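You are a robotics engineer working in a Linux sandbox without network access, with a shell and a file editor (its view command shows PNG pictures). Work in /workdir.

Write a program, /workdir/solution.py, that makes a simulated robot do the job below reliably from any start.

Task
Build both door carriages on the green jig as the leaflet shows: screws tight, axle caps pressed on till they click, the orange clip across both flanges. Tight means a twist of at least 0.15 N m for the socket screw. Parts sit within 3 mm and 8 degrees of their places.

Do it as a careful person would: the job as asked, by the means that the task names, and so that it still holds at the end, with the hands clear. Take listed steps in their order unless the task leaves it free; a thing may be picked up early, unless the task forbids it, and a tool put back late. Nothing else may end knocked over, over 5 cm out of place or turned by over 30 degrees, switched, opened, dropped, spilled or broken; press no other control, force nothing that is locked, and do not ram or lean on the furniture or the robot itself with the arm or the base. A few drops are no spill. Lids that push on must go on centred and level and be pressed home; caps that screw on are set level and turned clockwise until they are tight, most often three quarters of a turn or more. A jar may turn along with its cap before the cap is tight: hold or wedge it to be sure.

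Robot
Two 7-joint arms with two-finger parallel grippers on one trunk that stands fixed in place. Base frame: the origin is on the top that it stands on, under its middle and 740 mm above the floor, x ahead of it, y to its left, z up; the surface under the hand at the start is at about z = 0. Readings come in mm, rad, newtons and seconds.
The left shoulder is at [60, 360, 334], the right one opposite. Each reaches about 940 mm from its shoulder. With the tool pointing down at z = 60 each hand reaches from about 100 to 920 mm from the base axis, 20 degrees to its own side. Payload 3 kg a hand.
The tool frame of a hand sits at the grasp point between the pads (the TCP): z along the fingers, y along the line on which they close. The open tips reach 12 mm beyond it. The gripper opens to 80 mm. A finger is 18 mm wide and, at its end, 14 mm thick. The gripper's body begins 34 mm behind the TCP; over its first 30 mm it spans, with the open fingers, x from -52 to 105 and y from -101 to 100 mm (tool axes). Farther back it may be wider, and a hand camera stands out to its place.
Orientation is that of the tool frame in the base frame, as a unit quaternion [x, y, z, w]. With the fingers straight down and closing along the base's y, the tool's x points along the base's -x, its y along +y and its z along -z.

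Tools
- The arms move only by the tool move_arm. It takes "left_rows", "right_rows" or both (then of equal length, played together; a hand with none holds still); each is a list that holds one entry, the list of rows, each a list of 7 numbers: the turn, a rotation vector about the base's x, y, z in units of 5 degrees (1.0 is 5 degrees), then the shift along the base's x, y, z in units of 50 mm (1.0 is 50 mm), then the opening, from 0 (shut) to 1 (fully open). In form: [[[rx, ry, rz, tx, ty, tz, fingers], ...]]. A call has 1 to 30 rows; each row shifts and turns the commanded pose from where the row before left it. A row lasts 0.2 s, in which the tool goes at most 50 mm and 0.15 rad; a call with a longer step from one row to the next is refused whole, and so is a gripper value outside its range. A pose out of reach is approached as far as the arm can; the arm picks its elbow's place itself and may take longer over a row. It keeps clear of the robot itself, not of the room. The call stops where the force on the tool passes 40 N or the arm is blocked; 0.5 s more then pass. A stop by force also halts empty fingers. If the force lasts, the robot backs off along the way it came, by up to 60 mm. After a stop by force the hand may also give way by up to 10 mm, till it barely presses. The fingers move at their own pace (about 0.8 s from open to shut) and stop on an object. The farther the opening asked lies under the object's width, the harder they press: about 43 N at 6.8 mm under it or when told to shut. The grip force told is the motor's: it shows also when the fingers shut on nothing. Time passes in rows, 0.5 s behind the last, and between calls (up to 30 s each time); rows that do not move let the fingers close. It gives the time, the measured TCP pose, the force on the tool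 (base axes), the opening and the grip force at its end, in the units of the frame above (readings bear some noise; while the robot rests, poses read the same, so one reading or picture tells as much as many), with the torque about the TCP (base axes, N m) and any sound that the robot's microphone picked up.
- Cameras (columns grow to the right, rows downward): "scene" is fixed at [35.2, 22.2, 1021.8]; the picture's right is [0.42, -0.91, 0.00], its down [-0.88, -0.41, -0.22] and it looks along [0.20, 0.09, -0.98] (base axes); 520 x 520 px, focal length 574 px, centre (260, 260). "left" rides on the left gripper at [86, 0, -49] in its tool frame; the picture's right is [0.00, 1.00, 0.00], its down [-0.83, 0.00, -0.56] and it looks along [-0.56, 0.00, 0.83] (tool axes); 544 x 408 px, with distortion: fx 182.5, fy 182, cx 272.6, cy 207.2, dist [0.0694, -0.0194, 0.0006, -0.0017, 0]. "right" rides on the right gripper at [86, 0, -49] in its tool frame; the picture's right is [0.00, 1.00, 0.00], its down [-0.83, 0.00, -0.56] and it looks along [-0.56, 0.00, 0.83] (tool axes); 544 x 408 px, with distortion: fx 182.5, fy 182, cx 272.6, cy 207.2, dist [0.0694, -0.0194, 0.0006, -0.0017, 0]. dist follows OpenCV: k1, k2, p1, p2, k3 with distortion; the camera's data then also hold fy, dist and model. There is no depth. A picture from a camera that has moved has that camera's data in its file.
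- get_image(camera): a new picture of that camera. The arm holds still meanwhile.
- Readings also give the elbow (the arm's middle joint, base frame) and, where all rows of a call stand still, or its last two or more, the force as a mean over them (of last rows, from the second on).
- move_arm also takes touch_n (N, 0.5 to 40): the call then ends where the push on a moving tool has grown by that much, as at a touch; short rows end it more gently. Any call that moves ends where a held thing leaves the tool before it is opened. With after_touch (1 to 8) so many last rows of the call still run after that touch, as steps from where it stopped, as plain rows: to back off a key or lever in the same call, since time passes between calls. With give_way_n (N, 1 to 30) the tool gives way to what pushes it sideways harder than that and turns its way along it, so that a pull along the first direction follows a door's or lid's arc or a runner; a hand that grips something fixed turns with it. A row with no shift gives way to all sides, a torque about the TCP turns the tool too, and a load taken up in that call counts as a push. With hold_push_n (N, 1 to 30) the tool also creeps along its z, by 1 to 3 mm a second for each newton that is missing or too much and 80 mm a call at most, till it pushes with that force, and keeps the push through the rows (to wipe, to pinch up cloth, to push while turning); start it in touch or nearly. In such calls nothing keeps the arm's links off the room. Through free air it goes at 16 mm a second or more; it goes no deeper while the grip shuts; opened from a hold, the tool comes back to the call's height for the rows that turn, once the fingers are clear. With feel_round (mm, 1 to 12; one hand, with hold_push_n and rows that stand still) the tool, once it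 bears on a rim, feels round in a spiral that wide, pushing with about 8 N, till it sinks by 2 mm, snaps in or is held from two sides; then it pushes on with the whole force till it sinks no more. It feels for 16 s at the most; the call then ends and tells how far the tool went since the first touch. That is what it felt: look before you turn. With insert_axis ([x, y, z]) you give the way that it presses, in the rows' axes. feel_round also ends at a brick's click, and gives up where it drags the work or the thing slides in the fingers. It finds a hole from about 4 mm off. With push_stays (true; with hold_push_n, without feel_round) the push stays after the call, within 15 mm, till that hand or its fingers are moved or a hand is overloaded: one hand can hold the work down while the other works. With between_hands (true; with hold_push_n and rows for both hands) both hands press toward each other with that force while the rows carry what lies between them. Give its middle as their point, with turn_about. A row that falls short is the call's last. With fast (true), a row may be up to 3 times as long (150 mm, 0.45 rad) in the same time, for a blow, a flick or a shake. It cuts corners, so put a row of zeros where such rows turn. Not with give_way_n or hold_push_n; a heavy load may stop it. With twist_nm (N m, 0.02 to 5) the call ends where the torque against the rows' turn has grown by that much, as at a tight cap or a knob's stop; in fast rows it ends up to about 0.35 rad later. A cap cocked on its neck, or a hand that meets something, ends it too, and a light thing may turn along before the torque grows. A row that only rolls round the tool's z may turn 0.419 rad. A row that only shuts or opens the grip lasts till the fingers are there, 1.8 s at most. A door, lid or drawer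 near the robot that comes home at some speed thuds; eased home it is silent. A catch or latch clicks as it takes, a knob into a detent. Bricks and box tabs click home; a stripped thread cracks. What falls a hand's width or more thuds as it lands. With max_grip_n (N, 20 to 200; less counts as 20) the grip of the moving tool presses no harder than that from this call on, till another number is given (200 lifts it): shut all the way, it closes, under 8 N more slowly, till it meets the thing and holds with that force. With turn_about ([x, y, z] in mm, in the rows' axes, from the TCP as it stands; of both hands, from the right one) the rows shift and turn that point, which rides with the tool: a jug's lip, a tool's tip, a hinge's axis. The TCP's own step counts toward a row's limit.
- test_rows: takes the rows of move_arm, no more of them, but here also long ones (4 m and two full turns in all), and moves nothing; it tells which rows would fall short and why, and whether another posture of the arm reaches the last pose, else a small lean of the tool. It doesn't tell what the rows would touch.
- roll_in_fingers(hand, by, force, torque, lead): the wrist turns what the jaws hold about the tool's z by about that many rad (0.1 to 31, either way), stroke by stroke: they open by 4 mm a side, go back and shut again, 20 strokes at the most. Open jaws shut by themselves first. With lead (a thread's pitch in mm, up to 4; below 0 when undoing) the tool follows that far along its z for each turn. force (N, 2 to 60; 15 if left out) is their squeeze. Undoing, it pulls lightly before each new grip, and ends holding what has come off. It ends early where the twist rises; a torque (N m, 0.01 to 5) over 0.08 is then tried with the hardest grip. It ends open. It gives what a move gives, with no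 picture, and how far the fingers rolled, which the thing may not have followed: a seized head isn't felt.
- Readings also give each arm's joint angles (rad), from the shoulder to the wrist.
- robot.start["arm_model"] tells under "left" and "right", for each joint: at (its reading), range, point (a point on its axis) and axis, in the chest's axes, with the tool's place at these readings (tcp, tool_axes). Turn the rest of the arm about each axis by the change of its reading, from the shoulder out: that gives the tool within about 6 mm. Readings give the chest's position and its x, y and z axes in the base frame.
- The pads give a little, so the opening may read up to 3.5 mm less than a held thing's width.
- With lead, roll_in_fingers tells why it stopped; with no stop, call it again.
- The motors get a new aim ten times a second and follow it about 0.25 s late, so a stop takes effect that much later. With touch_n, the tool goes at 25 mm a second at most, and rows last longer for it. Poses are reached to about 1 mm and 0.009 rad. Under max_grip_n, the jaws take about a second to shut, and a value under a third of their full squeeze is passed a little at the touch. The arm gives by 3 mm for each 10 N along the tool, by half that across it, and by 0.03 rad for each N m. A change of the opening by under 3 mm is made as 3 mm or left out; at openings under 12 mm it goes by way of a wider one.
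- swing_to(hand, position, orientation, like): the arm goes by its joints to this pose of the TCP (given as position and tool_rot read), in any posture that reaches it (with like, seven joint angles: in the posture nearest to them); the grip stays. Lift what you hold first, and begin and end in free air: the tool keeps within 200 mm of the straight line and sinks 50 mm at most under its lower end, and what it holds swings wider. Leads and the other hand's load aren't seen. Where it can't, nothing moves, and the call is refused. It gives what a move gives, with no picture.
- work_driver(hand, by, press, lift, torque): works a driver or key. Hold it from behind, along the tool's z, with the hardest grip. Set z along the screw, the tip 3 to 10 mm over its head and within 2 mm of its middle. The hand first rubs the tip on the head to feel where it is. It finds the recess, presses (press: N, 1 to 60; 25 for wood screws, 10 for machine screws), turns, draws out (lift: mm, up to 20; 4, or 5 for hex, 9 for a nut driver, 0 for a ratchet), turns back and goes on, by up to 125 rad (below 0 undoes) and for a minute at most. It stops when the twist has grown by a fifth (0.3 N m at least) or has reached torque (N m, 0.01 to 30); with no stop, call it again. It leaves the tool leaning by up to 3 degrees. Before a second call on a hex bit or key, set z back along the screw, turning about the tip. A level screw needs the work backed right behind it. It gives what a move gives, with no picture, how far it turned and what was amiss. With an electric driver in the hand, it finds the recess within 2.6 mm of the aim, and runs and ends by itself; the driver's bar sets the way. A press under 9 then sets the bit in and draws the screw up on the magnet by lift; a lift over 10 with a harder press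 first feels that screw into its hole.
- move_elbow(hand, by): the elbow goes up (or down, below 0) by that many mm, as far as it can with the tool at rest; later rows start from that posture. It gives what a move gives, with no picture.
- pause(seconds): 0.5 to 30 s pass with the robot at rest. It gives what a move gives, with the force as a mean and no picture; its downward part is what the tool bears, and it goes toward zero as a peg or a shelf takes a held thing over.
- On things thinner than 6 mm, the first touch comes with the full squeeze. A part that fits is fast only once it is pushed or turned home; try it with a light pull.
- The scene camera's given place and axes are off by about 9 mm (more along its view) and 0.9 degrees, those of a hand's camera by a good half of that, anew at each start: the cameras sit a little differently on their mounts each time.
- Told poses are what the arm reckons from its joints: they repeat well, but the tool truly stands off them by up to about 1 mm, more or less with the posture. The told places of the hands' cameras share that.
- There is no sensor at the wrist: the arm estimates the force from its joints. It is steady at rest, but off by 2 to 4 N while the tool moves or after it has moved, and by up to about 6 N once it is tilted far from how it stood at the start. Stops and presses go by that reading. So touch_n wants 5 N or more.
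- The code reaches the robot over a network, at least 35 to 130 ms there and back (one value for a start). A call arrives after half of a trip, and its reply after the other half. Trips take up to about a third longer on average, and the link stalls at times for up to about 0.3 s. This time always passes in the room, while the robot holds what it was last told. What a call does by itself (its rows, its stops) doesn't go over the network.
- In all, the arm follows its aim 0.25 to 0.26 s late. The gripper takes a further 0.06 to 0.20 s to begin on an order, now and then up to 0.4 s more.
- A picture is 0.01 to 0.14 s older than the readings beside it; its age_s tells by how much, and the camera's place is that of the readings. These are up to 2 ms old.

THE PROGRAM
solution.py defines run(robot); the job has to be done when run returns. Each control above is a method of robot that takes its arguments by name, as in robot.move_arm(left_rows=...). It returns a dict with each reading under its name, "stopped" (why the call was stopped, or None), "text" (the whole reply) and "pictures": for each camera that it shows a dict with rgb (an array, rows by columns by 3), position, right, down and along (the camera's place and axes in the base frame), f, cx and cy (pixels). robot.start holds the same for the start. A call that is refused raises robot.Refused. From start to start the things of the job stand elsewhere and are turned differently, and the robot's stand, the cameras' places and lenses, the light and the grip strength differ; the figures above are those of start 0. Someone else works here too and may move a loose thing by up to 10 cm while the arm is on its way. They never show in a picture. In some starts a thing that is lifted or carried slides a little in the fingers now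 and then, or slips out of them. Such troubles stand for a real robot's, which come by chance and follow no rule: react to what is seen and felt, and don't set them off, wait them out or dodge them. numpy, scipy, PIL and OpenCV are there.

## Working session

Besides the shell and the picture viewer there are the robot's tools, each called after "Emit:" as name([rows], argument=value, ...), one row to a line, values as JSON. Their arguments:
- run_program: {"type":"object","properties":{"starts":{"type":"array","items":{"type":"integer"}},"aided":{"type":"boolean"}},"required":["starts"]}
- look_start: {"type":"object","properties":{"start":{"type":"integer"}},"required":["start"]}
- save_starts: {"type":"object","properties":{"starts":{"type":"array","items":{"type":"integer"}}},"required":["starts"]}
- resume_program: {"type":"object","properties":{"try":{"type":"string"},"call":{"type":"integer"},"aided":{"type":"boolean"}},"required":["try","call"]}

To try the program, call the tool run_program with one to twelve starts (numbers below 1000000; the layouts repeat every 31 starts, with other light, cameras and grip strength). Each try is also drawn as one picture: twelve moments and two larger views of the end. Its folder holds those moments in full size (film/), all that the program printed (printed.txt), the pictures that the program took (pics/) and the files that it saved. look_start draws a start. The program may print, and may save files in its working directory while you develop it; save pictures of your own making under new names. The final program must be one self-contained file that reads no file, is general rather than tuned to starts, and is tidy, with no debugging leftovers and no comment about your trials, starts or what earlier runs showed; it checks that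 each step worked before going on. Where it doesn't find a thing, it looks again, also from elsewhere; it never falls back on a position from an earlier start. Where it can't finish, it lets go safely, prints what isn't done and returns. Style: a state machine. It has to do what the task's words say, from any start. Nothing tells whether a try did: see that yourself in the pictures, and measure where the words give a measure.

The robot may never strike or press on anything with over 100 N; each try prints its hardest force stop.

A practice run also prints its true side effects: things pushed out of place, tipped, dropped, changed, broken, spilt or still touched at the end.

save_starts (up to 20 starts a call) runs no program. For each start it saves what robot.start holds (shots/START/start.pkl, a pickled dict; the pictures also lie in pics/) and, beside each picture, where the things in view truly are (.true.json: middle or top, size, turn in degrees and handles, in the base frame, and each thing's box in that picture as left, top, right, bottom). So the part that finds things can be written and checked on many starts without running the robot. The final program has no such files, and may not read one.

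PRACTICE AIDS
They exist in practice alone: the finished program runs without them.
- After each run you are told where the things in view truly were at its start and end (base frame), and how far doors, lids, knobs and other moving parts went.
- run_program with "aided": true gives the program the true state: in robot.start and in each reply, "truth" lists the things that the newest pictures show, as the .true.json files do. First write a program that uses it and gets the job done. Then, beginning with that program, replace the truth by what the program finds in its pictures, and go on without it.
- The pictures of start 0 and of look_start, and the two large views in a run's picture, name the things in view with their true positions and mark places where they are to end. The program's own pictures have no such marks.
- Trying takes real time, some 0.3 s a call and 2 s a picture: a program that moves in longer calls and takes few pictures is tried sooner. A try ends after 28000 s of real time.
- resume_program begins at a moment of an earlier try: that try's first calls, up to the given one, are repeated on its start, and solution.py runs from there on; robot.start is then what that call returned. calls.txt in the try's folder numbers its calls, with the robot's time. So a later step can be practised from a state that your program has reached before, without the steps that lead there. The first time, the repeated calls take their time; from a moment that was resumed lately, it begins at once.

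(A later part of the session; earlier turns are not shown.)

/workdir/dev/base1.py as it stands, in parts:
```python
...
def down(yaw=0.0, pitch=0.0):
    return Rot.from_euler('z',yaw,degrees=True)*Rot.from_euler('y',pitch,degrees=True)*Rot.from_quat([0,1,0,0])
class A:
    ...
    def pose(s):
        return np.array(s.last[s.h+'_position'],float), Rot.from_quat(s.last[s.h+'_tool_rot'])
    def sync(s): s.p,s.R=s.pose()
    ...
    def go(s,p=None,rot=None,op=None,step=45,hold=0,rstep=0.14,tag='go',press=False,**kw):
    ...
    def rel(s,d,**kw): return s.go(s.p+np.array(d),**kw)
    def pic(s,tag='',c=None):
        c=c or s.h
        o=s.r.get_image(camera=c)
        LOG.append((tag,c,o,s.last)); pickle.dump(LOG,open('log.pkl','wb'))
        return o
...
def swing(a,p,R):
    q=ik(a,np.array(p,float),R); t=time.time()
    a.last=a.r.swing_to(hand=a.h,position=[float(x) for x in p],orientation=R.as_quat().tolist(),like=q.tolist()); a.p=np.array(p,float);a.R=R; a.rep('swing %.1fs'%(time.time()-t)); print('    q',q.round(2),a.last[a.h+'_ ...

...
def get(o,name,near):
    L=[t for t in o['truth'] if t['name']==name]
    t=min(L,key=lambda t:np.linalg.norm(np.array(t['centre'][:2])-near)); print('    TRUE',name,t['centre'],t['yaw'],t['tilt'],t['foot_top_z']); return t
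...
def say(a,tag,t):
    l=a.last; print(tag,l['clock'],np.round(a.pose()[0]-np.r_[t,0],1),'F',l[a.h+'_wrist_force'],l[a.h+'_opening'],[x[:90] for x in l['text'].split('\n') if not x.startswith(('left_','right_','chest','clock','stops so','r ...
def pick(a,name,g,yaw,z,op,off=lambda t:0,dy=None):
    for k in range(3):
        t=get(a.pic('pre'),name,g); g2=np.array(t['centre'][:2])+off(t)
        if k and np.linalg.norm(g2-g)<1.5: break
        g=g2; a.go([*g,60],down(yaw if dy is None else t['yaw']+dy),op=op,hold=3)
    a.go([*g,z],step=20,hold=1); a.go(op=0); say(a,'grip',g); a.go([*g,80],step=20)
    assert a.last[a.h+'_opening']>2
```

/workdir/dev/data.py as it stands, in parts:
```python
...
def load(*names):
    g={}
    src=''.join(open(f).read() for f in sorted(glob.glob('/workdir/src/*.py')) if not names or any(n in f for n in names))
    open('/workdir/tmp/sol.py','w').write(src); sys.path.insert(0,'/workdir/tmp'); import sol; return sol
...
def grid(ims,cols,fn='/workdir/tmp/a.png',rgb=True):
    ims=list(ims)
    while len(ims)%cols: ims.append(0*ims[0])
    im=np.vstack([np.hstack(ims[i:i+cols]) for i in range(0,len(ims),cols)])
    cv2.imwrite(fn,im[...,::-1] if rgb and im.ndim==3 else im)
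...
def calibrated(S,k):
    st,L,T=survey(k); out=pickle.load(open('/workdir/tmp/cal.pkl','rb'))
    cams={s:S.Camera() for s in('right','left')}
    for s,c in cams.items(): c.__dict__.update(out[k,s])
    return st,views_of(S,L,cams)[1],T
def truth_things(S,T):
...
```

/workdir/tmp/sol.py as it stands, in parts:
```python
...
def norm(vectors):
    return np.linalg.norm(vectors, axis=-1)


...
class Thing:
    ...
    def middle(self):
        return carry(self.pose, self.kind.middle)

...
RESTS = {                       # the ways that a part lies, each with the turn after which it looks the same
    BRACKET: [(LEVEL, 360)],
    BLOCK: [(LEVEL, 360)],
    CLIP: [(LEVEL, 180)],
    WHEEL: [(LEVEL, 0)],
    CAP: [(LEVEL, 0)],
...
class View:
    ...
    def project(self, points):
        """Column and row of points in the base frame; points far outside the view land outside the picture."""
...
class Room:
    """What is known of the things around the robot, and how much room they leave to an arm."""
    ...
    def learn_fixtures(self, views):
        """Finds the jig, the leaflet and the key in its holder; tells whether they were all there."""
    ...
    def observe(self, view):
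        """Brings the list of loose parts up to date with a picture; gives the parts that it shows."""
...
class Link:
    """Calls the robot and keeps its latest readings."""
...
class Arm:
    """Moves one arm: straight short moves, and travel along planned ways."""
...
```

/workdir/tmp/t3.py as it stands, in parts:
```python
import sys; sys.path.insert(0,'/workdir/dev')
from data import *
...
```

```bash
cd /workdir; cp solution.py tmp/solution_survey.py; cat dev/base1.py > solution.py; cat >> solution.py <<'EOF'
def run(robot):
    a=A(robot,'right',op=30); rep=a.rep; a.rep=lambda t:None
    a.go(op=30); a.rel([0,0,80]); a.go([200,-20,150])
    o=a.pic('c'); t=get(o,'pair clip',np.array([112,-17])); print(t)
    for x in o['truth']:
        if x['name']=='roller bracket': print(x['centre'],x['yaw'])
    g=np.array(t['centre'][:2]); yaw=(t['yaw']-90+90)%180-90+90
    print(g,yaw)
    swing(a,[*g,120],down(yaw+0)); say(a,'hover',g)
    pick(a,'pair clip',g,yaw,16,34,dy=yaw-t['yaw'])
    a.pic('inhand'); T=np.array([234.3,79.25])
    a.go([*T,90],down(90),hold=2); o=a.pic('over'); t=get(o,'pair clip',T); say(a,'over',T)
    e=np.array(t['centre'][:2])-a.pose()[0][:2]
    a.go([*(T-e),65],hold=2); o=a.pic('over2'); t=get(o,'pair clip',T); say(a,'over',T)
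    a.go([*(T-e),40],step=2,touch_n=6); say(a,'touch',T);  t=get(a.pic('t'),'pair clip',T)
    a.go([*a.p[:2],36],step=1,touch_n=15,press=True); say(a,'press',T);  t=get(a.pic('t'),'pair clip',T); a.sync()
    a.go([*a.p[:2],36],step=1,touch_n=25,press=True); say(a,'press',T);  t=get(a.pic('t'),'pair clip',T); a.sync()
    a.go(op=30); a.rel([0,0,50]); get(a.pic('after'),'pair clip',T)
    a.go([200,79,100],down(20,10),hold=2); a.pic('after2')
EOF
```

```text
(no output)
```

Emit:
resume_program(try="019_start31", call=245, aided=true)

```text
start 31: the program crashed; ended at 341 s after 11 calls; force stops 0; side effects: none; picture: runs/023_start31/film.png
truly, at the start (base frame, mm): roller bracket middle [404.0, 149.0, 13.0], turned 7.0 degrees; anti-jump block middle [440.0, 8.0, 11.0], turned -119.0 degrees; door wheel middle [171.0, 408.0, 6.0], turned -71.0 degrees; door wheel middle [114.0, 156.0, 6.0], turned 113.0 degrees; roller bracket middle [483.0, 411.0, 13.0], turned -24.0 degrees; anti-jump block middle [259.0, -195.0, 11.0], turned 147.0 degrees; door wheel middle [323.0, 513.0, 6.0], turned -16.0 degrees; door wheel middle [185.0, 267.0, 6.0], turned 18.0 degrees; pair clip middle [112.0, -17.0, 9.0], turned 62.0 degrees; socket screw middle [398.0, -57.0, 5.0], turned -107.0 degrees; axle cap middle [18.0, -170.0, 6.0], turned -62.0 degrees; axle cap middle [89.0, -105.0, 6.0], turned 14.0 degrees; socket screw middle [336.0, -25.0, 5.0], turned -139.0 degrees; axle cap middle [351.0, -168.0, 6.0], turned 144.0 degrees; axle cap middle [356.0, -90.0, 6.0], turned -47.0 degrees; leaflet middle [601.0, 89.0, 133.0], turned -90.0 degrees
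truly, at the end (base frame, mm): roller bracket middle [267.0, 5.0, 31.0], turned -90.0 degrees; anti-jump block middle [273.0, 5.0, 33.0], turned -90.0 degrees; door wheel middle [171.0, 408.0, 6.0], turned -71.0 degrees; door wheel middle [114.0, 156.0, 6.0], turned 113.0 degrees; roller bracket middle [266.0, 155.0, 31.0], turned -90.0 degrees; anti-jump block middle [259.0, -195.0, 11.0], turned 147.0 degrees; door wheel middle [282.0, -32.0, 30.0], turned -9.0 degrees; door wheel middle [185.0, 267.0, 6.0], turned 18.0 degrees; pair clip middle [112.0, -17.0, 9.0], turned 62.0 degrees; socket screw middle [260.0, 5.0, 31.0], turned -131.0 degrees; axle cap middle [89.0, -105.0, 6.0], turned 14.0 degrees; socket screw middle [336.0, -25.0, 5.0], turned -139.0 degrees; axle cap middle [282.0, -32.0, 43.0], turned 144.0 degrees; axle cap middle [356.0, -90.0, 6.0], turned -47.0 degrees; leaflet middle [601.0, 89.0, 133.0], turned -90.0 degrees; screw holder middle [290.0, -337.0, 16.0], turned -109.0 degrees
    TRUE pair clip [112.0, -17.0, 9.0] 62.0 0 [0.0, 18.0]
{'name': 'pair clip', 'centre': [112.0, -17.0, 9.0], 'size': [90.0, 14.0, 18.0], 'yaw': 62.0, 'tilt': 0, 'foot_top_z': [0.0, 18.0]}
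[267.0, 5.0, 31.0] -90.0
[266.0, 155.0, 31.0] -90.0
[112. -17.] 62.0
    q [ 1.42 -0.11  0.    2.89 -0.    0.36  0.34] [1.33, -0.112, 0.099, 2.89, 0.031, 0.367, 0.321]
hover 336.6 [ -0.3   0.3 119.8] F [1.4, 0.3, -0.3] 29.5 []
    TRUE pair clip [112.0, -17.0, 9.0] 62.0 0 [0.0, 18.0]
   SHORT [1.314, 0.112, 0.091, 2.868, -0.058, 0.168, 0.379]
    TRUE pair clip [112.0, -17.0, 9.0] 62.0 0 [0.0, 18.0]
   SHORT [1.314, 0.115, 0.089, 2.869, -0.059, 0.162, 0.38]
grip 340.0 [ 0.2  0.1 64.6] F [0.4, 1.0, -0.7] 0.0 []
Traceback (most recent call last):
  File "solution.py", line 84, in run
    pick(a,'pair clip',g,yaw,16,34,dy=yaw-t['yaw'])
    ~~~~^^^^^^^^^^^^^^^^^^^^^^^^^^^^^^^^^^^^^^^^^^^
  File "solution.py", line 74, in pick
    assert a.last[a.h+'_opening']>2
           ^^^^^^^^^^^^^^^^^^^^^^^^
AssertionError
```

```bash
cd /workdir; cat dev/base1.py > solution.py; cat >> solution.py <<'EOF'
def run(robot):
    a=A(robot,'right',op=30); rep=a.rep; a.rep=lambda t:None
    a.go(op=30); a.rel([0,0,80]); a.go([230,-20,150])
    g=np.array([112.,-17])
    swing(a,[200,-17,120],down(215)); say(a,'hover',g)
    a.go([*g,60],op=40,hold=2); say(a,'hover',g); get(a.pic('pre'),'pair clip',g)
    a.go([*g,16],step=20,hold=1); say(a,'down',g); a.go(op=0); say(a,'grip',g); get(a.pic('grip'),'pair clip',g); a.go([*g,70],step=20)
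    T=np.array([235.3,80])
    a.go([*T,90],hold=2); a.go([*T,90],down(270),hold=2); o=a.pic('over'); t=get(o,'pair clip',T); say(a,'over',T)
    e=np.array(t['centre'][:2])-a.pose()[0][:2]
    a.go([*(T-e),65],hold=2); o=a.pic('over2'); t=get(o,'pair clip',T); say(a,'over',T)
    a.go([*(T-e),40],step=2,touch_n=6); say(a,'touch',T);  t=get(a.pic('t'),'pair clip',T)
    a.go([*a.p[:2],36],step=1,touch_n=15,press=True); say(a,'press',T);  t=get(a.pic('t'),'pair clip',T); a.sync()
    a.go([*a.p[:2],36],step=1,touch_n=20,press=True); say(a,'press',T);  t=get(a.pic('t'),'pair clip',T); a.sync()
    a.go(op=30); a.rel([0,0,50]); get(a.pic('after'),'pair clip',T)
    a.go([260,79,100],down(220,10),hold=2); a.pic('after2')
EOF
```

```text
(no output)
```

Emit:
resume_program(try="019_start31", call=245, aided=true)

```text
start 31: the program ran to its end; ended at 363 s after 26 calls; force stops 0; side effects: none; picture: runs/024_start31/film.png
truly, at the start (base frame, mm): roller bracket middle [404.0, 149.0, 13.0], turned 7.0 degrees; anti-jump block middle [440.0, 8.0, 11.0], turned -119.0 degrees; door wheel middle [171.0, 408.0, 6.0], turned -71.0 degrees; door wheel middle [114.0, 156.0, 6.0], turned 113.0 degrees; roller bracket middle [483.0, 411.0, 13.0], turned -24.0 degrees; anti-jump block middle [259.0, -195.0, 11.0], turned 147.0 degrees; door wheel middle [323.0, 513.0, 6.0], turned -16.0 degrees; door wheel middle [185.0, 267.0, 6.0], turned 18.0 degrees; pair clip middle [112.0, -17.0, 9.0], turned 62.0 degrees; socket screw middle [398.0, -57.0, 5.0], turned -107.0 degrees; axle cap middle [18.0, -170.0, 6.0], turned -62.0 degrees; axle cap middle [89.0, -105.0, 6.0], turned 14.0 degrees; socket screw middle [336.0, -25.0, 5.0], turned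 -139.0 degrees; axle cap middle [351.0, -168.0, 6.0], turned 144.0 degrees; axle cap middle [356.0, -90.0, 6.0], turned -47.0 degrees; leaflet middle [601.0, 89.0, 133.0], turned -90.0 degrees
truly, at the end (base frame, mm): roller bracket middle [267.0, 5.0, 31.0], turned -90.0 degrees; anti-jump block middle [273.0, 5.0, 33.0], turned -90.0 degrees; door wheel middle [171.0, 408.0, 6.0], turned -71.0 degrees; door wheel middle [114.0, 156.0, 6.0], turned 113.0 degrees; roller bracket middle [267.0, 155.0, 31.0], turned -90.0 degrees; anti-jump block middle [259.0, -195.0, 11.0], turned 147.0 degrees; door wheel middle [282.0, -32.0, 30.0], turned -9.0 degrees; door wheel middle [185.0, 267.0, 6.0], turned 18.0 degrees; pair clip middle [235.0, 80.0, 42.0], turned 90.0 degrees; socket screw middle [260.0, 5.0, 31.0], turned -131.0 degrees; axle cap middle [18.0, -170.0, 6.0], turned -62.0 degrees; axle cap middle [89.0, -105.0, 6.0], turned 14.0 degrees; socket screw middle [336.0, -25.0, 5.0], turned -139.0 degrees; axle cap middle [282.0, -32.0, 43.0], turned 144.0 degrees; axle cap middle [356.0, -90.0, 6.0], turned -47.0 degrees; leaflet middle [601.0, 89.0, 133.0], turned -90.0 degrees
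    q [ 1.18 -0.06  0.    2.82 -0.    0.38 -2.57] [1.171, -0.056, 0.014, 2.82, 0.003, 0.377, -2.576]
hover 338.3 [ 87.7   0.2 120.1] F [1.1, 0.6, -0.5] 29.5 []
hover 339.9 [ 0.  -0.6 59.8] F [2.2, 1.5, 0.4] 39.6 []
    TRUE pair clip [112.0, -17.0, 9.0] 62.0 0 [0.0, 18.0]
down 341.5 [ 0.   0.1 15.6] F [0.7, 1.0, 0.1] 39.6 []
grip 342.8 [ 0.   0.1 15.7] F [0.6, 0.9, 0.0] 13.3 []
    TRUE pair clip [111.0, -17.0, 9.0] 35.0 0 [0.0, 18.0]
    TRUE pair clip [235.0, 79.0, 83.0] 89.0 1 [74.0, 93.0]
over 348.4 [ 0.1  0.1 90. ] F [0.5, 1.3, 0.1] 13.3 []
    TRUE pair clip [236.0, 80.0, 58.0] 90.0 0 [49.0, 67.0]
over 349.8 [ 0.4  1.  64.8] F [0.1, 0.6, -1.0] 13.3 []
touch 352.8 [ 0.6  1.4 48.6] F [0.7, 1.2, -0.2] 13.3 ['stopped in row 11 (right hand): the force on the tool changed by as much as was asked; the']
    TRUE pair clip [236.0, 80.0, 42.0] 90.0 0 [33.0, 51.0]
press 354.9 [ 0.5  1.4 48.6] F [0.4, 0.4, 1.1] 13.3 ['stopped in row 7 (right hand): the force on the tool changed by as much as was asked; the ']
    TRUE pair clip [236.0, 80.0, 42.0] 90.0 0 [33.0, 51.0]
press 357.5 [ 0.6  1.6 48.6] F [-0.5, 1.1, 1.9] 13.3 ['stopped in row 9 (right hand): the force on the tool changed by as much as was asked; the ']
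    TRUE pair clip [236.0, 81.0, 42.0] 90.0 0 [33.0, 51.0]
    TRUE pair clip [235.0, 80.0, 42.0] 90.0 0 [33.0, 51.0]
```

```bash
cd /workdir; ls runs/024_start31/pics runs/024_start31/film; python - <<'EOF'
import pickle,cv2,numpy as np
L=pickle.load(open('runs/024_start31/log.pkl','rb'))
ims=[cv2.resize(np.asarray(o['pictures'][c]['rgb'])[40:340,100:440],None,fx=1.8,fy=1.8,interpolation=cv2.INTER_CUBIC) for t,c,o,r in L]
print([t for t,*_ in L])
sel=[ims[i] for i in (0,2,3,4,7,8)]
cv2.imwrite('tmp/a.png',np.vstack([np.hstack(sel[:3]),np.hstack(sel[3:])])[...,::-1])
EOF
```

```text
runs/024_start31/film:
00_331s.png
01_331s.png
02_331s.png
03_348s.png
04_348s.png
05_348s.png
06_348s.png
07_348s.png
08_348s.png
09_363s.png
10_363s.png
11_363s.png

runs/024_start31/pics:
297_right.json
297_right.png
300_right.json
300_right.png
305_right.json
305_right.png
307_right.json
307_right.png
309_right.json
309_right.png
311_right.json
311_right.png
313_right.json
313_right.png
316_right.json
316_right.png
318_right.json
318_right.png
['pre', 'grip', 'over', 'over2', 't', 't', 't', 'after', 'after2']
```

View /workdir/tmp/a.png

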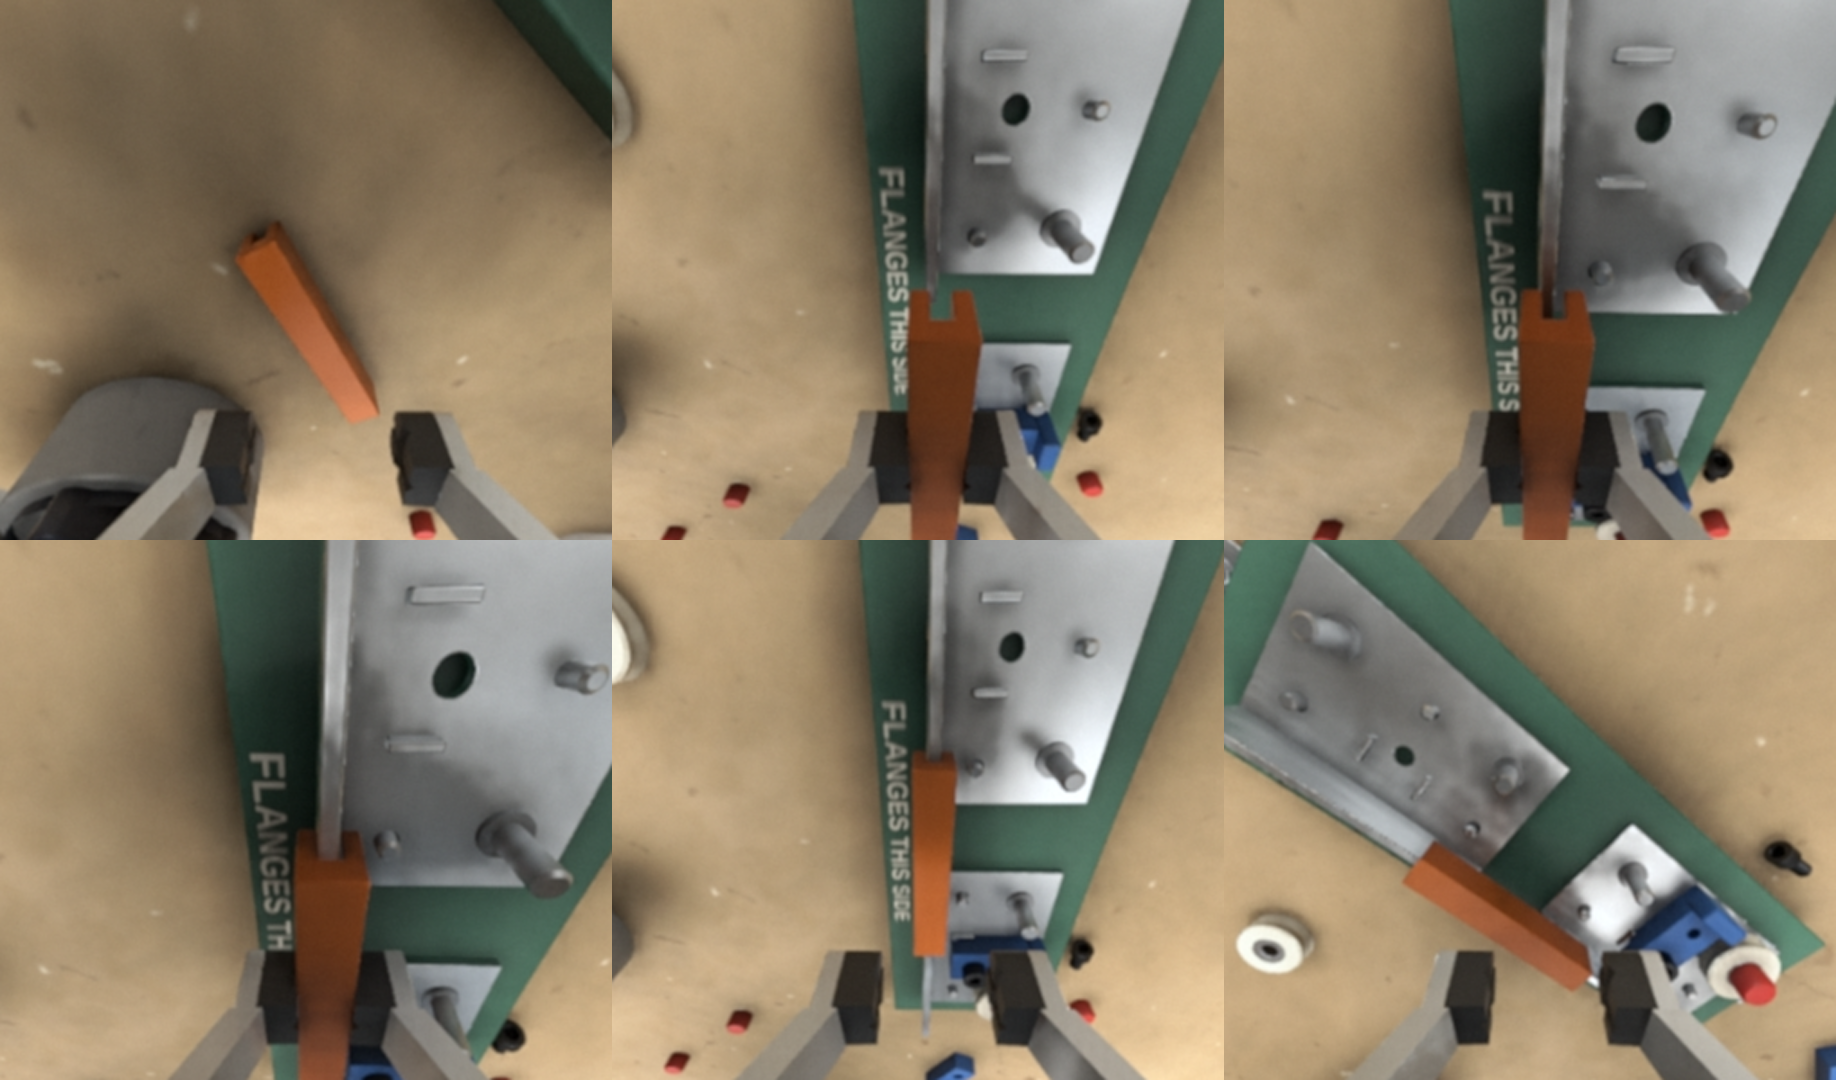

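```bash
cd /workdir; for r in 013 014 015 016 017; do echo "=== $r"; sed -n '/^def run/,$p' runs/${r}_start31/solution.py | cut -c1-260 | head -40; done
```

```text
=== 013
def run(robot):
    a=A(robot,'right')
    al=120; c=np.array([397.8,-57.3,5.3]); ax=np.r_[u(al)*np.sin(np.radians(79)),np.cos(np.radians(79))]
    head=c+9*ax
    # camera on the tip side: tool x = -u(yaw) -> yaw = al
    R=down(al,45); off=np.array([-4.5,0,8.7])
    print('tool z',R.apply([0,0,1]),'x',R.apply([1,0,0]))
    g=head-R.apply(off); print(g)
    a.go([272,4,150])
    swing(a,g+[0,0,120],R)
    a.go(g+[0,0,25],op=26,hold=1); a.pic('pre')
    a.go(g,step=10,hold=1); a.pic('at')
    a.go(op=0,tag='grip'); get(a.pic('grip'),'socket screw',c[:2])
    a.go(g+[0,0,100],step=15,hold=1); get(a.pic('lift'),'socket screw',c[:2])
    R2=down(90,-34); t=np.r_[onjig(75,0,-6.5),44]-R2.apply(off)
    a.go(t+[0,0,70],R2,hold=1); get(a.pic('turned'),'socket screw',t[:2])
    a.go(t+[0,0,20],hold=1); get(a.pic('above'),'socket screw',t[:2])
    a.go(t+[0,0,-2],step=2,touch_n=8,tag='TOUCH'); get(a.pic('in'),'socket screw',t[:2])
    a.go(op=20); get(a.pic('open'),'socket screw',t[:2])
    a.rel([0,0,50]);get(a.pic('up'),'socket screw',t[:2])
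    t=onjig(75,0,-6.5)
    a.go([*t,90],down(0),hold=1);get(a.pic('top'),'socket screw',t[:2])
=== 014
def run(robot):
    a=A(robot,'right')
    t=onjig(75,0,-6.5)
    a.go([*t,70],down(0),op=22,hold=1)
    a.go([*t,54],hold=1); a.pic('at')
    for k in range(3):
        a.last=robot.roll_in_fingers(hand='right',by=31,force=20,torque=0.3,lead=1.25); a.sync(); a.rep('roll')
        print(a.last['text'][-700:]); print({k:v for k,v in a.last.items() if not k.startswith(('left','right','text','chest','truth'))})
        get(a.pic('r'),'socket screw',t)
=== 015
def run(robot):
    a=A(robot,'right')
    t=onjig(75,0,-6.5)+[0.3,0.5]
    a.go([*t,70],down(40),op=20,hold=1)
    a.go([*t,53],hold=1)
    rep=a.rep
    for k in range(20):
        z=max(53-0.28*k,50)
        a.rep=lambda tag:None
        a.go([*t,z],down(40),op=19,rstep=0.4 if k==0 else 0.14)
        a.go(op=0)
        T0=a.last['right_wrist_torque'][2]; t0=a.last['clock']
        a.go(rot=down(-40),rstep=0.35,twist_nm=0.35); l=a.last
        e=(Rot.from_quat(l['right_tool_rot'])*down().inv()).as_euler('ZYX',degrees=True)[0]
        print(k,l['clock'],round(l['clock']-t0,1),l['right_position'],round(e),'F',l['right_wrist_force'],'T',T0,l['right_wrist_torque'][2],l['right_opening'],l['right_finger_force'],(l['stopped'] or '')[:90],[x for x in l['text'].split('\n') if 'sound' in x o
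        if k>=13 or k%4==0: get(a.pic('r'),'socket screw',t)
        a.go(op=19)
=== 016
def run(robot):
    a=A(robot,'right')
    t=onjig(75,0,-6.5)+[0.3,0.5]
    rep=a.rep; a.rep=lambda tag:None
    def stroke(tw,z,rstep,grip=0):
        a.go([*t,z],down(40),op=19)
        a.go(op=grip)
        T0=a.last['right_wrist_torque'][2]; t0=a.last['clock']
        a.go(rot=down(-40),rstep=rstep,twist_nm=tw); l=a.last
        e=(Rot.from_quat(l['right_tool_rot'])*down().inv()).as_euler('ZYX',degrees=True)[0]
        print(tw,rstep,grip,round(l['clock']-t0,1),l['right_position'],round(e),'T',T0,l['right_wrist_torque'][2],l['right_opening'],(l['stopped'] or '')[:70])
        a.go(op=19); a.sync()
    for tw in (0.15,0.2,0.25,0.3): stroke(tw,50.5,0.14)
    stroke(0.25,50.5,0.35); stroke(0.3,53,0.14)
    for tw in (0.1,0.15,0.2): stroke(tw,50.5,0.14,19)
    for tw in (0.15,0.2): stroke(tw,50.5,0.35,19)
    get(a.pic('r'),'socket screw',t)
    a.go([*t,90],down(0)); p0=a.p.copy()
    for d in (0.25,-0.25):
        out=[]
        for k in range(8):
            a.rel([d,d,d]); out.append(np.round(a.pose()[0]-a.p,1).tolist())
        print(d,out)
    out=[]
    for k in range(6):
        a.rel([0,0,-.3]); a.go(op=19+k%2*10); out.append(np.round(a.pose()[0]-a.p,1).tolist())
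    print('grip',out); out=[]
    for k in range(6):
        a.rel([0,0,-.3]); a.go(rot=down(k%2*10),twist_nm=1); out.append(np.round(a.pose()[0]-a.p,1).tolist())
    print('twist',out); out=[]
    for k in range(6):
        a.rel([0,0,-.3]); a.go(rot=down(k%2*20),rstep=.4); out.append(np.round(a.pose()[0]-a.p,1).tolist())
    print('roll',out)
=== 017
def run(robot):
    a=A(robot,'right')
    rep=a.rep; mute=lambda tag:None
    def say(tag):
        l=a.last; print(tag,l['clock'],np.round(a.pose()[0]-np.r_[t,0],1),'F',l['right_wrist_force'],l['right_opening'],[x[:150] for x in l['text'].split('\n') if not x.startswith(('left','right_','chest','clock','stops so','right joints'))])
    a.rep=mute
    a.rel([0,0,60])
    g=np.array([184.6,266.7])
    a.go([*g,100],down(90),op=50); get(a.pic('pre'),'door wheel',g)
    a.go([*g,14.5],step=20,hold=1); a.go(op=0); a.pic('grip'); t=g; say('grip')
    a.go([*g,80],step=20)
    t=onjig(75,37,15.5)+[0,0.5]
    a.go([*t,80],hold=1); get(a.pic('over'),'door wheel',t)
    for d in (0,1,1.5,2,3,-1.5):
        a.go([t[0]+d,t[1],62],hold=1); say('hover %s'%d)
        a.go([t[0]+d,t[1],44],step=2,touch_n=8); say('   touch')
        get(a.pic('in'),'door wheel',t)
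    a.go([t[0]+3,t[1],62],hold=1); a.go([t[0]+3,t[1],57.5],hold=1)
    a.last=robot.move_arm(right_rows=[[[0]*7]*3],hold_push_n=8,feel_round=5); a.sync(); say('feel')
    get(a.pic('feel'),'door wheel',t)
    a.go(op=40); a.rel([0,0,50]); get(a.pic('done'),'door wheel',t)
    g=np.array([356,-90.])
    a.go([*g,80],down(90),op=30); get(a.pic('pre'),'axle cap',g)
    a.go([*g,14.5],step=20,hold=1); a.go(op=0); a.pic('grip'); say('grip')
    a.go([*g,80],step=20)
    a.go([*t,80],hold=1); get(a.pic('over'),'axle cap',t)
    for d in (3,2,1.5,1,0):
        a.go([t[0]+d,t[1],62],hold=1); say('hover %s'%d)
        a.go([t[0]+d,t[1],44],step=2,touch_n=6); say('   touch')
        get(a.pic('in'),'axle cap',t)
    a.go([*t,44],step=1,touch_n=30); say('press'); get(a.pic('press'),'axle cap',t)
    a.go(op=24); a.rel([0,0,40]); get(a.pic('done'),'axle cap',t)
```

```bash
cd /workdir; for r in 013 014 015 016 017; do echo "=== $r"; grep -v '^right_\|^left_\|^chest' runs/${r}_start31/printed.txt | cut -c1-170 | tail -32; done
```

```text
=== 013
tool z [ 0.35355339 -0.61237244 -0.70710678] x [ 0.35355339 -0.61237244  0.70710678]
[391.89775343 -47.07700907  16.35109047]
  41.0 go: aim [272.   4. 150.] at [271.5, 4.0, 150.2] dR [-0.11  0.   -0.11] F [1.6, 0.0, 0.6] T [0.04, 0.04, 0.14] op 28.4 0.1 []
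  44.1 swing 2.5s: aim [391.9 -47.1 136.4] at [391.9, -46.8, 136.0] dR [-0.17  0.14  0.01] F [0.6, 0.9, 1.2] T [-0.05, -0.04, -0.14] op 28.4 0.0 []
    q [ 1.04  0.28 -0.05  2.29 -0.76  1.12 -0.57] [1.023, 0.286, -0.035, 2.286, -0.763, 1.129, -0.571]
  45.5 go: aim [391.9 -47.1  41.4] at [391.6, -47.5, 40.8] dR [-0.18  0.03 -0.06] F [0.5, 1.5, 0.1] T [-0.06, -0.05, -0.04] op 25.2 0.1 []
  47.1 go: aim [391.9 -47.1  16.4] at [392.1, -46.8, 16.3] dR [-0.18  0.03 -0.06] F [0.0, 1.3, 1.3] T [0.04, 0.04, -0.09] op 25.2 0.1 []
  48.5 grip: aim [391.9 -47.1  16.4] at [392.1, -46.8, 16.3] dR [-0.18  0.03 -0.06] F [0.0, 1.3, 1.5] T [0.06, 0.04, -0.09] op 11.9 39.3 []
    TRUE socket screw [399.0, -57.0, 5.0] -115.0 79 [-5.0, 16.0]
  50.8 go: aim [391.9 -47.1 116.4] at [392.3, -47.1, 116.4] dR [-0.18  0.03 -0.06] F [-1.3, 1.2, 0.8] T [0.03, -0.09, -0.07] op 11.9 38.9 []
    TRUE socket screw [399.0, -58.0, 105.0] -115.0 79 [95.0, 116.0]
  54.3 go: aim [259.5  -4.3 118.7] at [260.2, -4.7, 118.6] dR [0.03 0.08 0.28] F [-0.1, -0.1, -2.5] T [0.24, 0.05, -0.11] op 11.9 38.9 []
    TRUE socket screw [261.0, 4.0, 104.0] -106.0 2 [91.0, 118.0]
  55.7 go: aim [259.5  -4.3  68.7] at [260.3, -4.3, 68.4] dR [0.03 0.08 0.28] F [1.8, -1.5, -0.4] T [0.16, 0.34, 0.16] op 11.9 39.1 []
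    TRUE socket screw [261.0, 4.0, 54.0] -106.0 2 [41.0, 67.0]
  58.7 TOUCH: aim [259.5  -4.3  46.7] at [260.6, -4.2, 51.2] dR [0.03 0.08 0.28] F [0.2, -0.1, 1.1] T [0.0, 0.09, 0.11] op 11.9 38.5 ['stopped in row 11 (right hand): the
    TRUE socket screw [261.0, 4.0, 37.0] -106.0 2 [24.0, 50.0]
  59.9 go: aim [260.6  -4.2  51.2] at [260.6, -4.1, 51.3] dR [-0.05 -0.05 -0.1 ] F [2.6, -0.8, 0.4] T [0.0, 0.07, 0.13] op 19.4 0.2 []
    TRUE socket screw [260.0, 5.0, 35.0] -106.0 0 [22.0, 48.0]
  61.0 go: aim [260.6  -4.2 101.2] at [259.6, -4.2, 101.3] dR [-0.05 -0.01 -0.26] F [1.4, 1.4, 0.5] T [-0.2, 0.17, 0.09] op 19.8 0.0 []
    TRUE socket screw [260.0, 5.0, 35.0] -106.0 0 [22.0, 48.0]
  66.0 go: aim [259.5   4.2  90. ] at [258.3, 4.3, 90.5] dR [-0.23  0.   -0.34] F [0.8, -0.6, -1.1] T [0.03, 0.04, 0.03] op 19.8 0.1 []
    TRUE socket screw [260.0, 5.0, 35.0] -106.0 0 [22.0, 48.0]
=== 014
  67.0 go: aim [259.5   4.2  70. ] at [259.9, 4.3, 69.9] dR [-0.23  0.    0.23] F [0.8, 0.7, -1.2] T [0.01, 0.01, 0.04] op 22.7 0.1 []
  68.0 go: aim [259.5   4.2  54. ] at [259.9, 4.4, 54.2] dR [-0.23  0.    0.23] F [1.5, 0.8, -1.0] T [0.03, 0.13, -0.01] op 22.7 0.0 []
  85.8 roll: aim [257.1   8.6  55.9] at [257.1, 8.6, 55.9] dR [0. 0. 0.] F [-4.6, 1.0, -2.0] T [0.1, -0.19, 0.04] op 40.0 0.2 ['stopped: the force on the tool passed its 
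 [-0.342, -0.724, 0.033, 2.766, 0.026, 1.1, -0.328]
stops so far: 1, the hardest at 40 N
stopped: the force on the tool passed its limit at 40 N (the readings are from after the stop); the commanded pose is now the measured one
fingers rolled: 1.065
strokes: 2
{'stopped': 'the force on the tool passed its limit at 40 N (the readings are from after the stop); the commanded pose is now the measured one', 'clock': 85.8, 'stops so 
    TRUE socket screw [260.0, 5.0, 35.0] -163.0 0 [22.0, 48.0]
 155.3 roll: aim [260.2   3.4  57.6] at [260.2, 3.4, 57.6] dR [0. 0. 0.] F [1.0, 1.1, -1.6] T [0.01, -0.01, 0.07] op 0.0 7.2 ['fingers rolled: 15.184', 'strokes: 6', 'sto
1]
stops so far: 1, the hardest at 40 N
fingers rolled: 15.184
strokes: 6
stopped: the grip shut on nothing
{'stopped': 'the grip shut on nothing', 'clock': 155.3, 'stops so far': '1, the hardest at 40 N', 'fingers rolled': 15.184, 'strokes': 6, 'pictures': {}}
    TRUE socket screw [260.0, 5.0, 32.0] 63.0 0 [19.0, 45.0]
 157.6 roll: aim [260.3   3.5  57.7] at [260.3, 3.5, 57.7] dR [0. 0. 0.] F [1.0, 1.2, -1.7] T [0.0, -0.02, 0.06] op 0.0 7.0 ['fingers rolled: 0.0', 'strokes: 0', 'stopped
ft_opening: 79.9
stops so far: 1, the hardest at 40 N
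fingers rolled: 0.0
strokes: 0
stopped: the jaws are shut, and hold nothing
{'stopped': 'the jaws are shut, and hold nothing', 'clock': 157.6, 'stops so far': '1, the hardest at 40 N', 'fingers rolled': 0.0, 'strokes': 0, 'pictures': {}}
    TRUE socket screw [260.0, 5.0, 32.0] 63.0 0 [19.0, 45.0]
=== 015
  69.0 go: aim [259.8   4.8  53. ] at [259.8, 5.0, 52.9] dR [0.22 0.08 0.13] F [0.9, 0.0, -0.1] T [0.13, -0.05, 0.06] op 19.8 0.0 []
0 72.4 1.5 [259.9, 4.5, 52.7] -40 F [0.4, 0.0, -0.1] T 0.07 0.05 11.5 38.7  []
    TRUE socket screw [260.0, 5.0, 35.0] 174.0 0 [22.0, 47.0]
1 79.2 1.4 [260.0, 4.3, 52.6] -40 F [1.5, -0.2, -0.9] T 0.05 -0.06 11.9 38.5  []
2 85.7 1.5 [260.1, 4.2, 52.5] -40 F [0.1, 0.8, -0.8] T 0.01 -0.01 12.2 39.0  []
3 92.1 1.4 [259.9, 4.4, 52.4] -40 F [2.1, -1.1, -1.7] T 0.04 0.05 11.5 38.9  []
4 98.9 1.4 [260.2, 4.4, 52.7] -40 F [1.1, -0.1, -0.4] T -0.03 0.02 11.9 38.7  []
    TRUE socket screw [260.0, 5.0, 33.0] -146.0 0 [21.0, 46.0]
5 105.6 1.8 [260.0, 4.5, 52.3] -40 F [0.1, 0.2, 1.1] T -0.08 0.07 11.9 39.4  []
6 112.2 1.4 [260.2, 4.7, 53.0] -40 F [0.6, 0.6, 0.5] T -0.03 -0.02 10.4 38.9  []
7 118.8 1.4 [259.9, 4.5, 52.7] -40 F [0.4, 1.0, -1.0] T 0.02 0.08 11.5 39.1  []
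8 124.9 1.4 [259.8, 4.5, 52.6] -40 F [0.4, 0.9, -0.2] T 0.04 0.03 11.9 38.5  []
    TRUE socket screw [260.0, 5.0, 32.0] -108.0 0 [19.0, 45.0]
9 131.4 1.4 [260.1, 4.4, 52.5] -40 F [-0.4, 1.5, 0.3] T 0.05 -0.08 10.4 38.6  []
10 138.4 2.1 [259.7, 4.5, 52.4] -40 F [1.2, 2.4, -1.6] T 0.02 0.02 11.5 38.5  []
11 145.8 1.4 [260.0, 4.6, 52.6] -40 F [2.4, -0.8, -0.8] T -0.01 0.07 11.9 39.6  []
12 151.9 1.4 [260.0, 4.4, 52.5] -40 F [1.0, 0.1, -0.5] T 0.07 0.06 10.4 38.8  []
    TRUE socket screw [260.0, 5.0, 31.0] -69.0 0 [18.0, 44.0]
13 158.7 1.5 [260.0, 4.5, 52.6] -40 F [0.8, 1.5, 0.9] T 0.03 0.22 10.4 39.0  []
    TRUE socket screw [260.0, 5.0, 31.0] -126.0 0 [18.0, 44.0]
14 165.2 1.2 [260.0, 4.9, 52.9] 10 F [2.6, 1.4, -0.9] T -0.02 0.02 11.2 39.4 stopped in row 3 (right hand): the torque grew by the amount asked; the commanded pose is  []
    TRUE socket screw [260.0, 5.0, 31.0] -131.0 0 [18.0, 44.0]
15 170.9 1.8 [259.9, 4.9, 49.8] -40 F [0.2, 1.1, -0.3] T 0.02 0.13 11.5 39.2  []
    TRUE socket screw [260.0, 5.0, 31.0] -131.0 0 [18.0, 44.0]
16 178.0 1.8 [259.9, 5.3, 50.2] -40 F [1.4, 0.2, 0.0] T -0.05 0.1 11.5 38.9  []
    TRUE socket screw [260.0, 5.0, 31.0] -131.0 0 [18.0, 44.0]
17 185.6 2.2 [260.2, 5.0, 50.3] -40 F [1.0, 2.1, -1.2] T -0.02 0.1 11.5 39.1  []
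    TRUE socket screw [260.0, 5.0, 31.0] -131.0 0 [18.0, 44.0]
18 193.1 2.2 [260.0, 4.8, 50.4] -40 F [2.1, 0.3, -1.8] T 0.0 0.12 11.5 38.7  []
    TRUE socket screw [260.0, 5.0, 31.0] -131.0 0 [18.0, 44.0]
19 200.4 1.8 [259.9, 4.9, 50.4] -40 F [2.6, 2.4, -1.3] T 0.07 0.0 11.5 39.1  []
    TRUE socket screw [260.0, 5.0, 31.0] -131.0 0 [18.0, 44.0]
=== 016
0.15 0.14 0 1.1 [260.4, 5.3, 50.2] 29 T 0.03 -0.07 11.5 stopped in row 3 (right hand): the torque grew by the amount asked; th
0.2 0.14 0 2.3 [259.1, 4.6, 50.4] 1 T 0.01 -0.11 11.9 stopped in row 6 (right hand): the torque grew by the amount asked; th
0.25 0.14 0 2.6 [259.6, 4.8, 50.4] 1 T -0.04 -0.07 11.9 stopped in row 6 (right hand): the torque grew by the amount asked; th
0.3 0.14 0 3.4 [259.8, 5.2, 50.3] -40 T 0.01 0.03 11.5 
0.25 0.35 0 1.2 [259.2, 5.1, 50.3] 10 T -0.1 -0.05 11.5 stopped in row 3 (right hand): the torque grew by the amount asked; th
0.3 0.14 0 2.0 [259.9, 4.5, 52.7] 13 T -0.01 0.2 10.4 stopped in row 5 (right hand): the torque grew by the amount asked; th
0.1 0.14 19 3.1 [260.0, 3.8, 50.2] -40 T 0.03 0.07 18.7 
0.15 0.14 19 3.5 [259.8, 5.4, 50.2] -40 T -0.04 0.09 18.7 
0.2 0.14 19 2.6 [259.4, 4.2, 50.3] -40 T 0.1 0.03 18.7 
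0.15 0.35 19 1.8 [259.3, 4.6, 50.1] -40 T -0.02 -0.01 18.7 
0.2 0.35 19 1.5 [259.4, 4.3, 50.0] -40 T 0.05 0.05 18.7 
    TRUE socket screw [260.0, 5.0, 31.0] -132.0 0 [18.0, 44.0]
0.25 [[0.2, -0.2, -0.2], [0.1, -0.5, 0.8], [0.8, 0.2, 0.2], [0.4, -0.0, 0.0], [0.1, -0.4, -0.2], [0.4, 0.2, 0.5], [0.1, -0.1, 0.2], [-0.2, -0.3, 0.0]]
-0.25 [[0.1, -0.1, 0.2], [0.3, 0.2, 0.5], [0.6, 0.4, 0.8], [0.4, -0.2, 0.2], [0.6, 0.2, 0.5], [0.2, -0.0, 0.9], [0.6, 0.2, 1.2], [0.7, 0.2, 0.0]]
grip [[0.6, 0.2, 0.3], [0.6, 0.2, 0.6], [0.7, 0.2, 0.4], [0.7, 0.2, 0.7], [0.7, 0.2, 1.0], [0.8, 0.2, 0.2]]
twist [[0.8, 0.2, 0.5], [0.6, 0.5, 0.8], [0.6, 0.7, 1.1], [0.4, 0.3, 0.5], [0.5, 0.3, 0.6], [0.7, 0.5, 0.2]]
roll [[0.7, 0.5, 0.4], [0.5, 0.3, 0.5], [0.8, 0.5, 0.9], [0.4, 0.0, 0.1], [0.8, 0.0, 0.5], [0.4, 0.0, 0.4]]
=== 017
   touch 224.2 [ 1.9  0.9 55.8] F [0.6, 1.2, 0.7] 0.0 ["stopped in row 5 (right hand): the force on the tool changed by as much as was asked; the commanded pose now lies 
    TRUE door wheel [114.0, 156.0, 6.0] 113.0 0 [0.0, 12.0]
hover 3 225.4 [ 3.2 -0.5 61.9] F [2.3, 0.9, 0.1] 0.0 []
   touch 226.9 [ 3.3 -0.1 55.7] F [2.4, 0.3, 0.7] 0.0 ['stopped in row 5 (right hand): the force on the tool passed its limit at 40 N (the readings are from after the sto
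    TRUE door wheel [114.0, 156.0, 6.0] 113.0 0 [0.0, 12.0]
hover -1.5 228.1 [-1.1 -0.  61.5] F [1.7, 1.0, -0.7] 0.0 []
   touch 229.9 [-1.7 -0.  55.9] F [0.1, 1.3, -1.6] 0.0 ["stopped in row 6 (right hand): the force on the tool changed by as much as was asked; the commanded pose now lies
    TRUE door wheel [114.0, 156.0, 6.0] 113.0 0 [0.0, 12.0]
feel 236.6 [-0.7 -1.5 55.9] F [0.6, 1.6, -0.4] 0.0 ['the right tool went since the first touch: [-3.9, -0.9, 0.1]', 'stopped in row 3 (right hand): the force on the tool 
    TRUE door wheel [114.0, 156.0, 6.0] 113.0 0 [0.0, 12.0]
    TRUE door wheel [114.0, 156.0, 6.0] 113.0 0 [0.0, 12.0]
    TRUE axle cap [367.0, -42.0, 6.0] -41.0 0 [0.0, 12.0]
grip 243.9 [ 75.9 -57.6  13.9] F [1.7, 0.6, 1.2] 0.0 []
    TRUE axle cap [370.0, -30.0, 6.0] -37.0 0 [0.0, 12.0]
hover 3 248.2 [ 4.6 -0.2 61.7] F [1.2, 0.3, 0.0] 0.0 []
   touch 249.8 [ 4.2 -0.1 55.5] F [0.5, 0.6, 0.0] 0.0 ["stopped in row 5 (right hand): the force on the tool changed by as much as was asked; the commanded pose now lies 
    TRUE axle cap [370.0, -30.0, 6.0] -37.0 0 [0.0, 12.0]
hover 2 251.0 [ 2.1  0.1 61.9] F [2.0, 1.8, -1.4] 0.0 []
   touch 252.8 [ 2.3  0.4 55.8] F [1.7, 1.9, 0.3] 0.0 ["stopped in row 6 (right hand): the force on the tool changed by as much as was asked; the commanded pose now lies 
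    TRUE axle cap [370.0, -30.0, 6.0] -37.0 0 [0.0, 12.0]
hover 1.5 253.9 [ 1.9 -0.5 61.5] F [1.0, 0.8, 0.1] 0.0 []
   touch 255.6 [ 2.  -0.1 55.6] F [1.4, 1.0, -0.5] 0.0 ["stopped in row 5 (right hand): the force on the tool changed by as much as was asked; the commanded pose now lies
    TRUE axle cap [370.0, -30.0, 6.0] -37.0 0 [0.0, 12.0]
hover 1 256.8 [ 0.8 -0.1 62.1] F [0.8, 1.5, -1.0] 0.0 []
   touch 258.5 [ 0.5  0.  55.6] F [1.3, 1.0, 1.5] 0.0 ["stopped in row 5 (right hand): the force on the tool changed by as much as was asked; the commanded pose now lies 
    TRUE axle cap [370.0, -30.0, 6.0] -37.0 0 [0.0, 12.0]
hover 0 259.7 [-0.1 -0.9 61.8] F [0.7, 1.3, -0.7] 0.0 []
   touch 261.4 [-0.3 -0.2 55.9] F [0.5, 1.8, -0.2] 0.0 ["stopped in row 5 (right hand): the force on the tool changed by as much as was asked; the commanded pose now lies
    TRUE axle cap [370.0, -30.0, 6.0] -37.0 0 [0.0, 12.0]
press 264.2 [-0.3 -0.2 55.9] F [1.3, 1.7, 1.2] 0.0 ["stopped in row 10 (right hand): the force on the tool changed by as much as was asked; the commanded pose now lies on
    TRUE axle cap [370.0, -30.0, 6.0] -37.0 0 [0.0, 12.0]
    TRUE axle cap [370.0, -30.0, 6.0] -37.0 0 [0.0, 12.0]
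```

```bash
cd /workdir; cat > tmp/t4.py <<'EOF'
import sys; sys.path.insert(0,'/workdir/dev')
from data import *
S=load(); np.set_printoptions(suppress=True,linewidth=200,precision=1)
from sol import *
sp=S.spot_things; cur={}; ims=[]
def spy(view,kind,*a,**k):
    r=sp(view,kind,*a,**k)
    if kind in RESTS:
        for s in r:
            d=min(norm(t.middle-s.thing.middle) for t in cur['TH'] if t.kind is kind)
            if s.sound and (d>12 or s.thing.middle[2]>16):
                c=view.project(s.thing.middle); M=np.c_[np.eye(2)*3,100-c*3]
                im=cv2.warpAffine(view.rgb,M,(200,200),flags=cv2.INTER_CUBIC)
                for p in view.project(s.thing.skin): cv2.circle(im,tuple(int(x) for x in p*3+100-c*3),0,(255,0,255),-1)
                cv2.putText(im,f'{cur["k"]} {kind.name} d{d:.0f}',(2,12),0,0.45,(255,255,0),1); cv2.putText(im,f'{s.thing.middle.round()}',(2,28),0,0.45,(255,255,0),1); cv2.putText(im,f'o{s.outline:.2f} s{s.support:.2f} r{norm(s.thing.middle-view.eye):.0f}',(2,194),0,0.45,(255,255,0),1)
                ims.append(im)
    return r
S.spot_things=spy
for k in range(12):
    st,V,T=calibrated(S,k); TH=cur['TH']=truth_things(S,T); cur['k']=k
    class R: start=st
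    link=Link(R); room=Room(); arms=[Arm(link,room,s) for s in ('right','left')]
    ok=room.learn_fixtures(V)
    for v in V: room.observe(v)
print(len(ims)); grid(ims[:54],9)
EOF
python tmp/t4.py
```

```text
51
```

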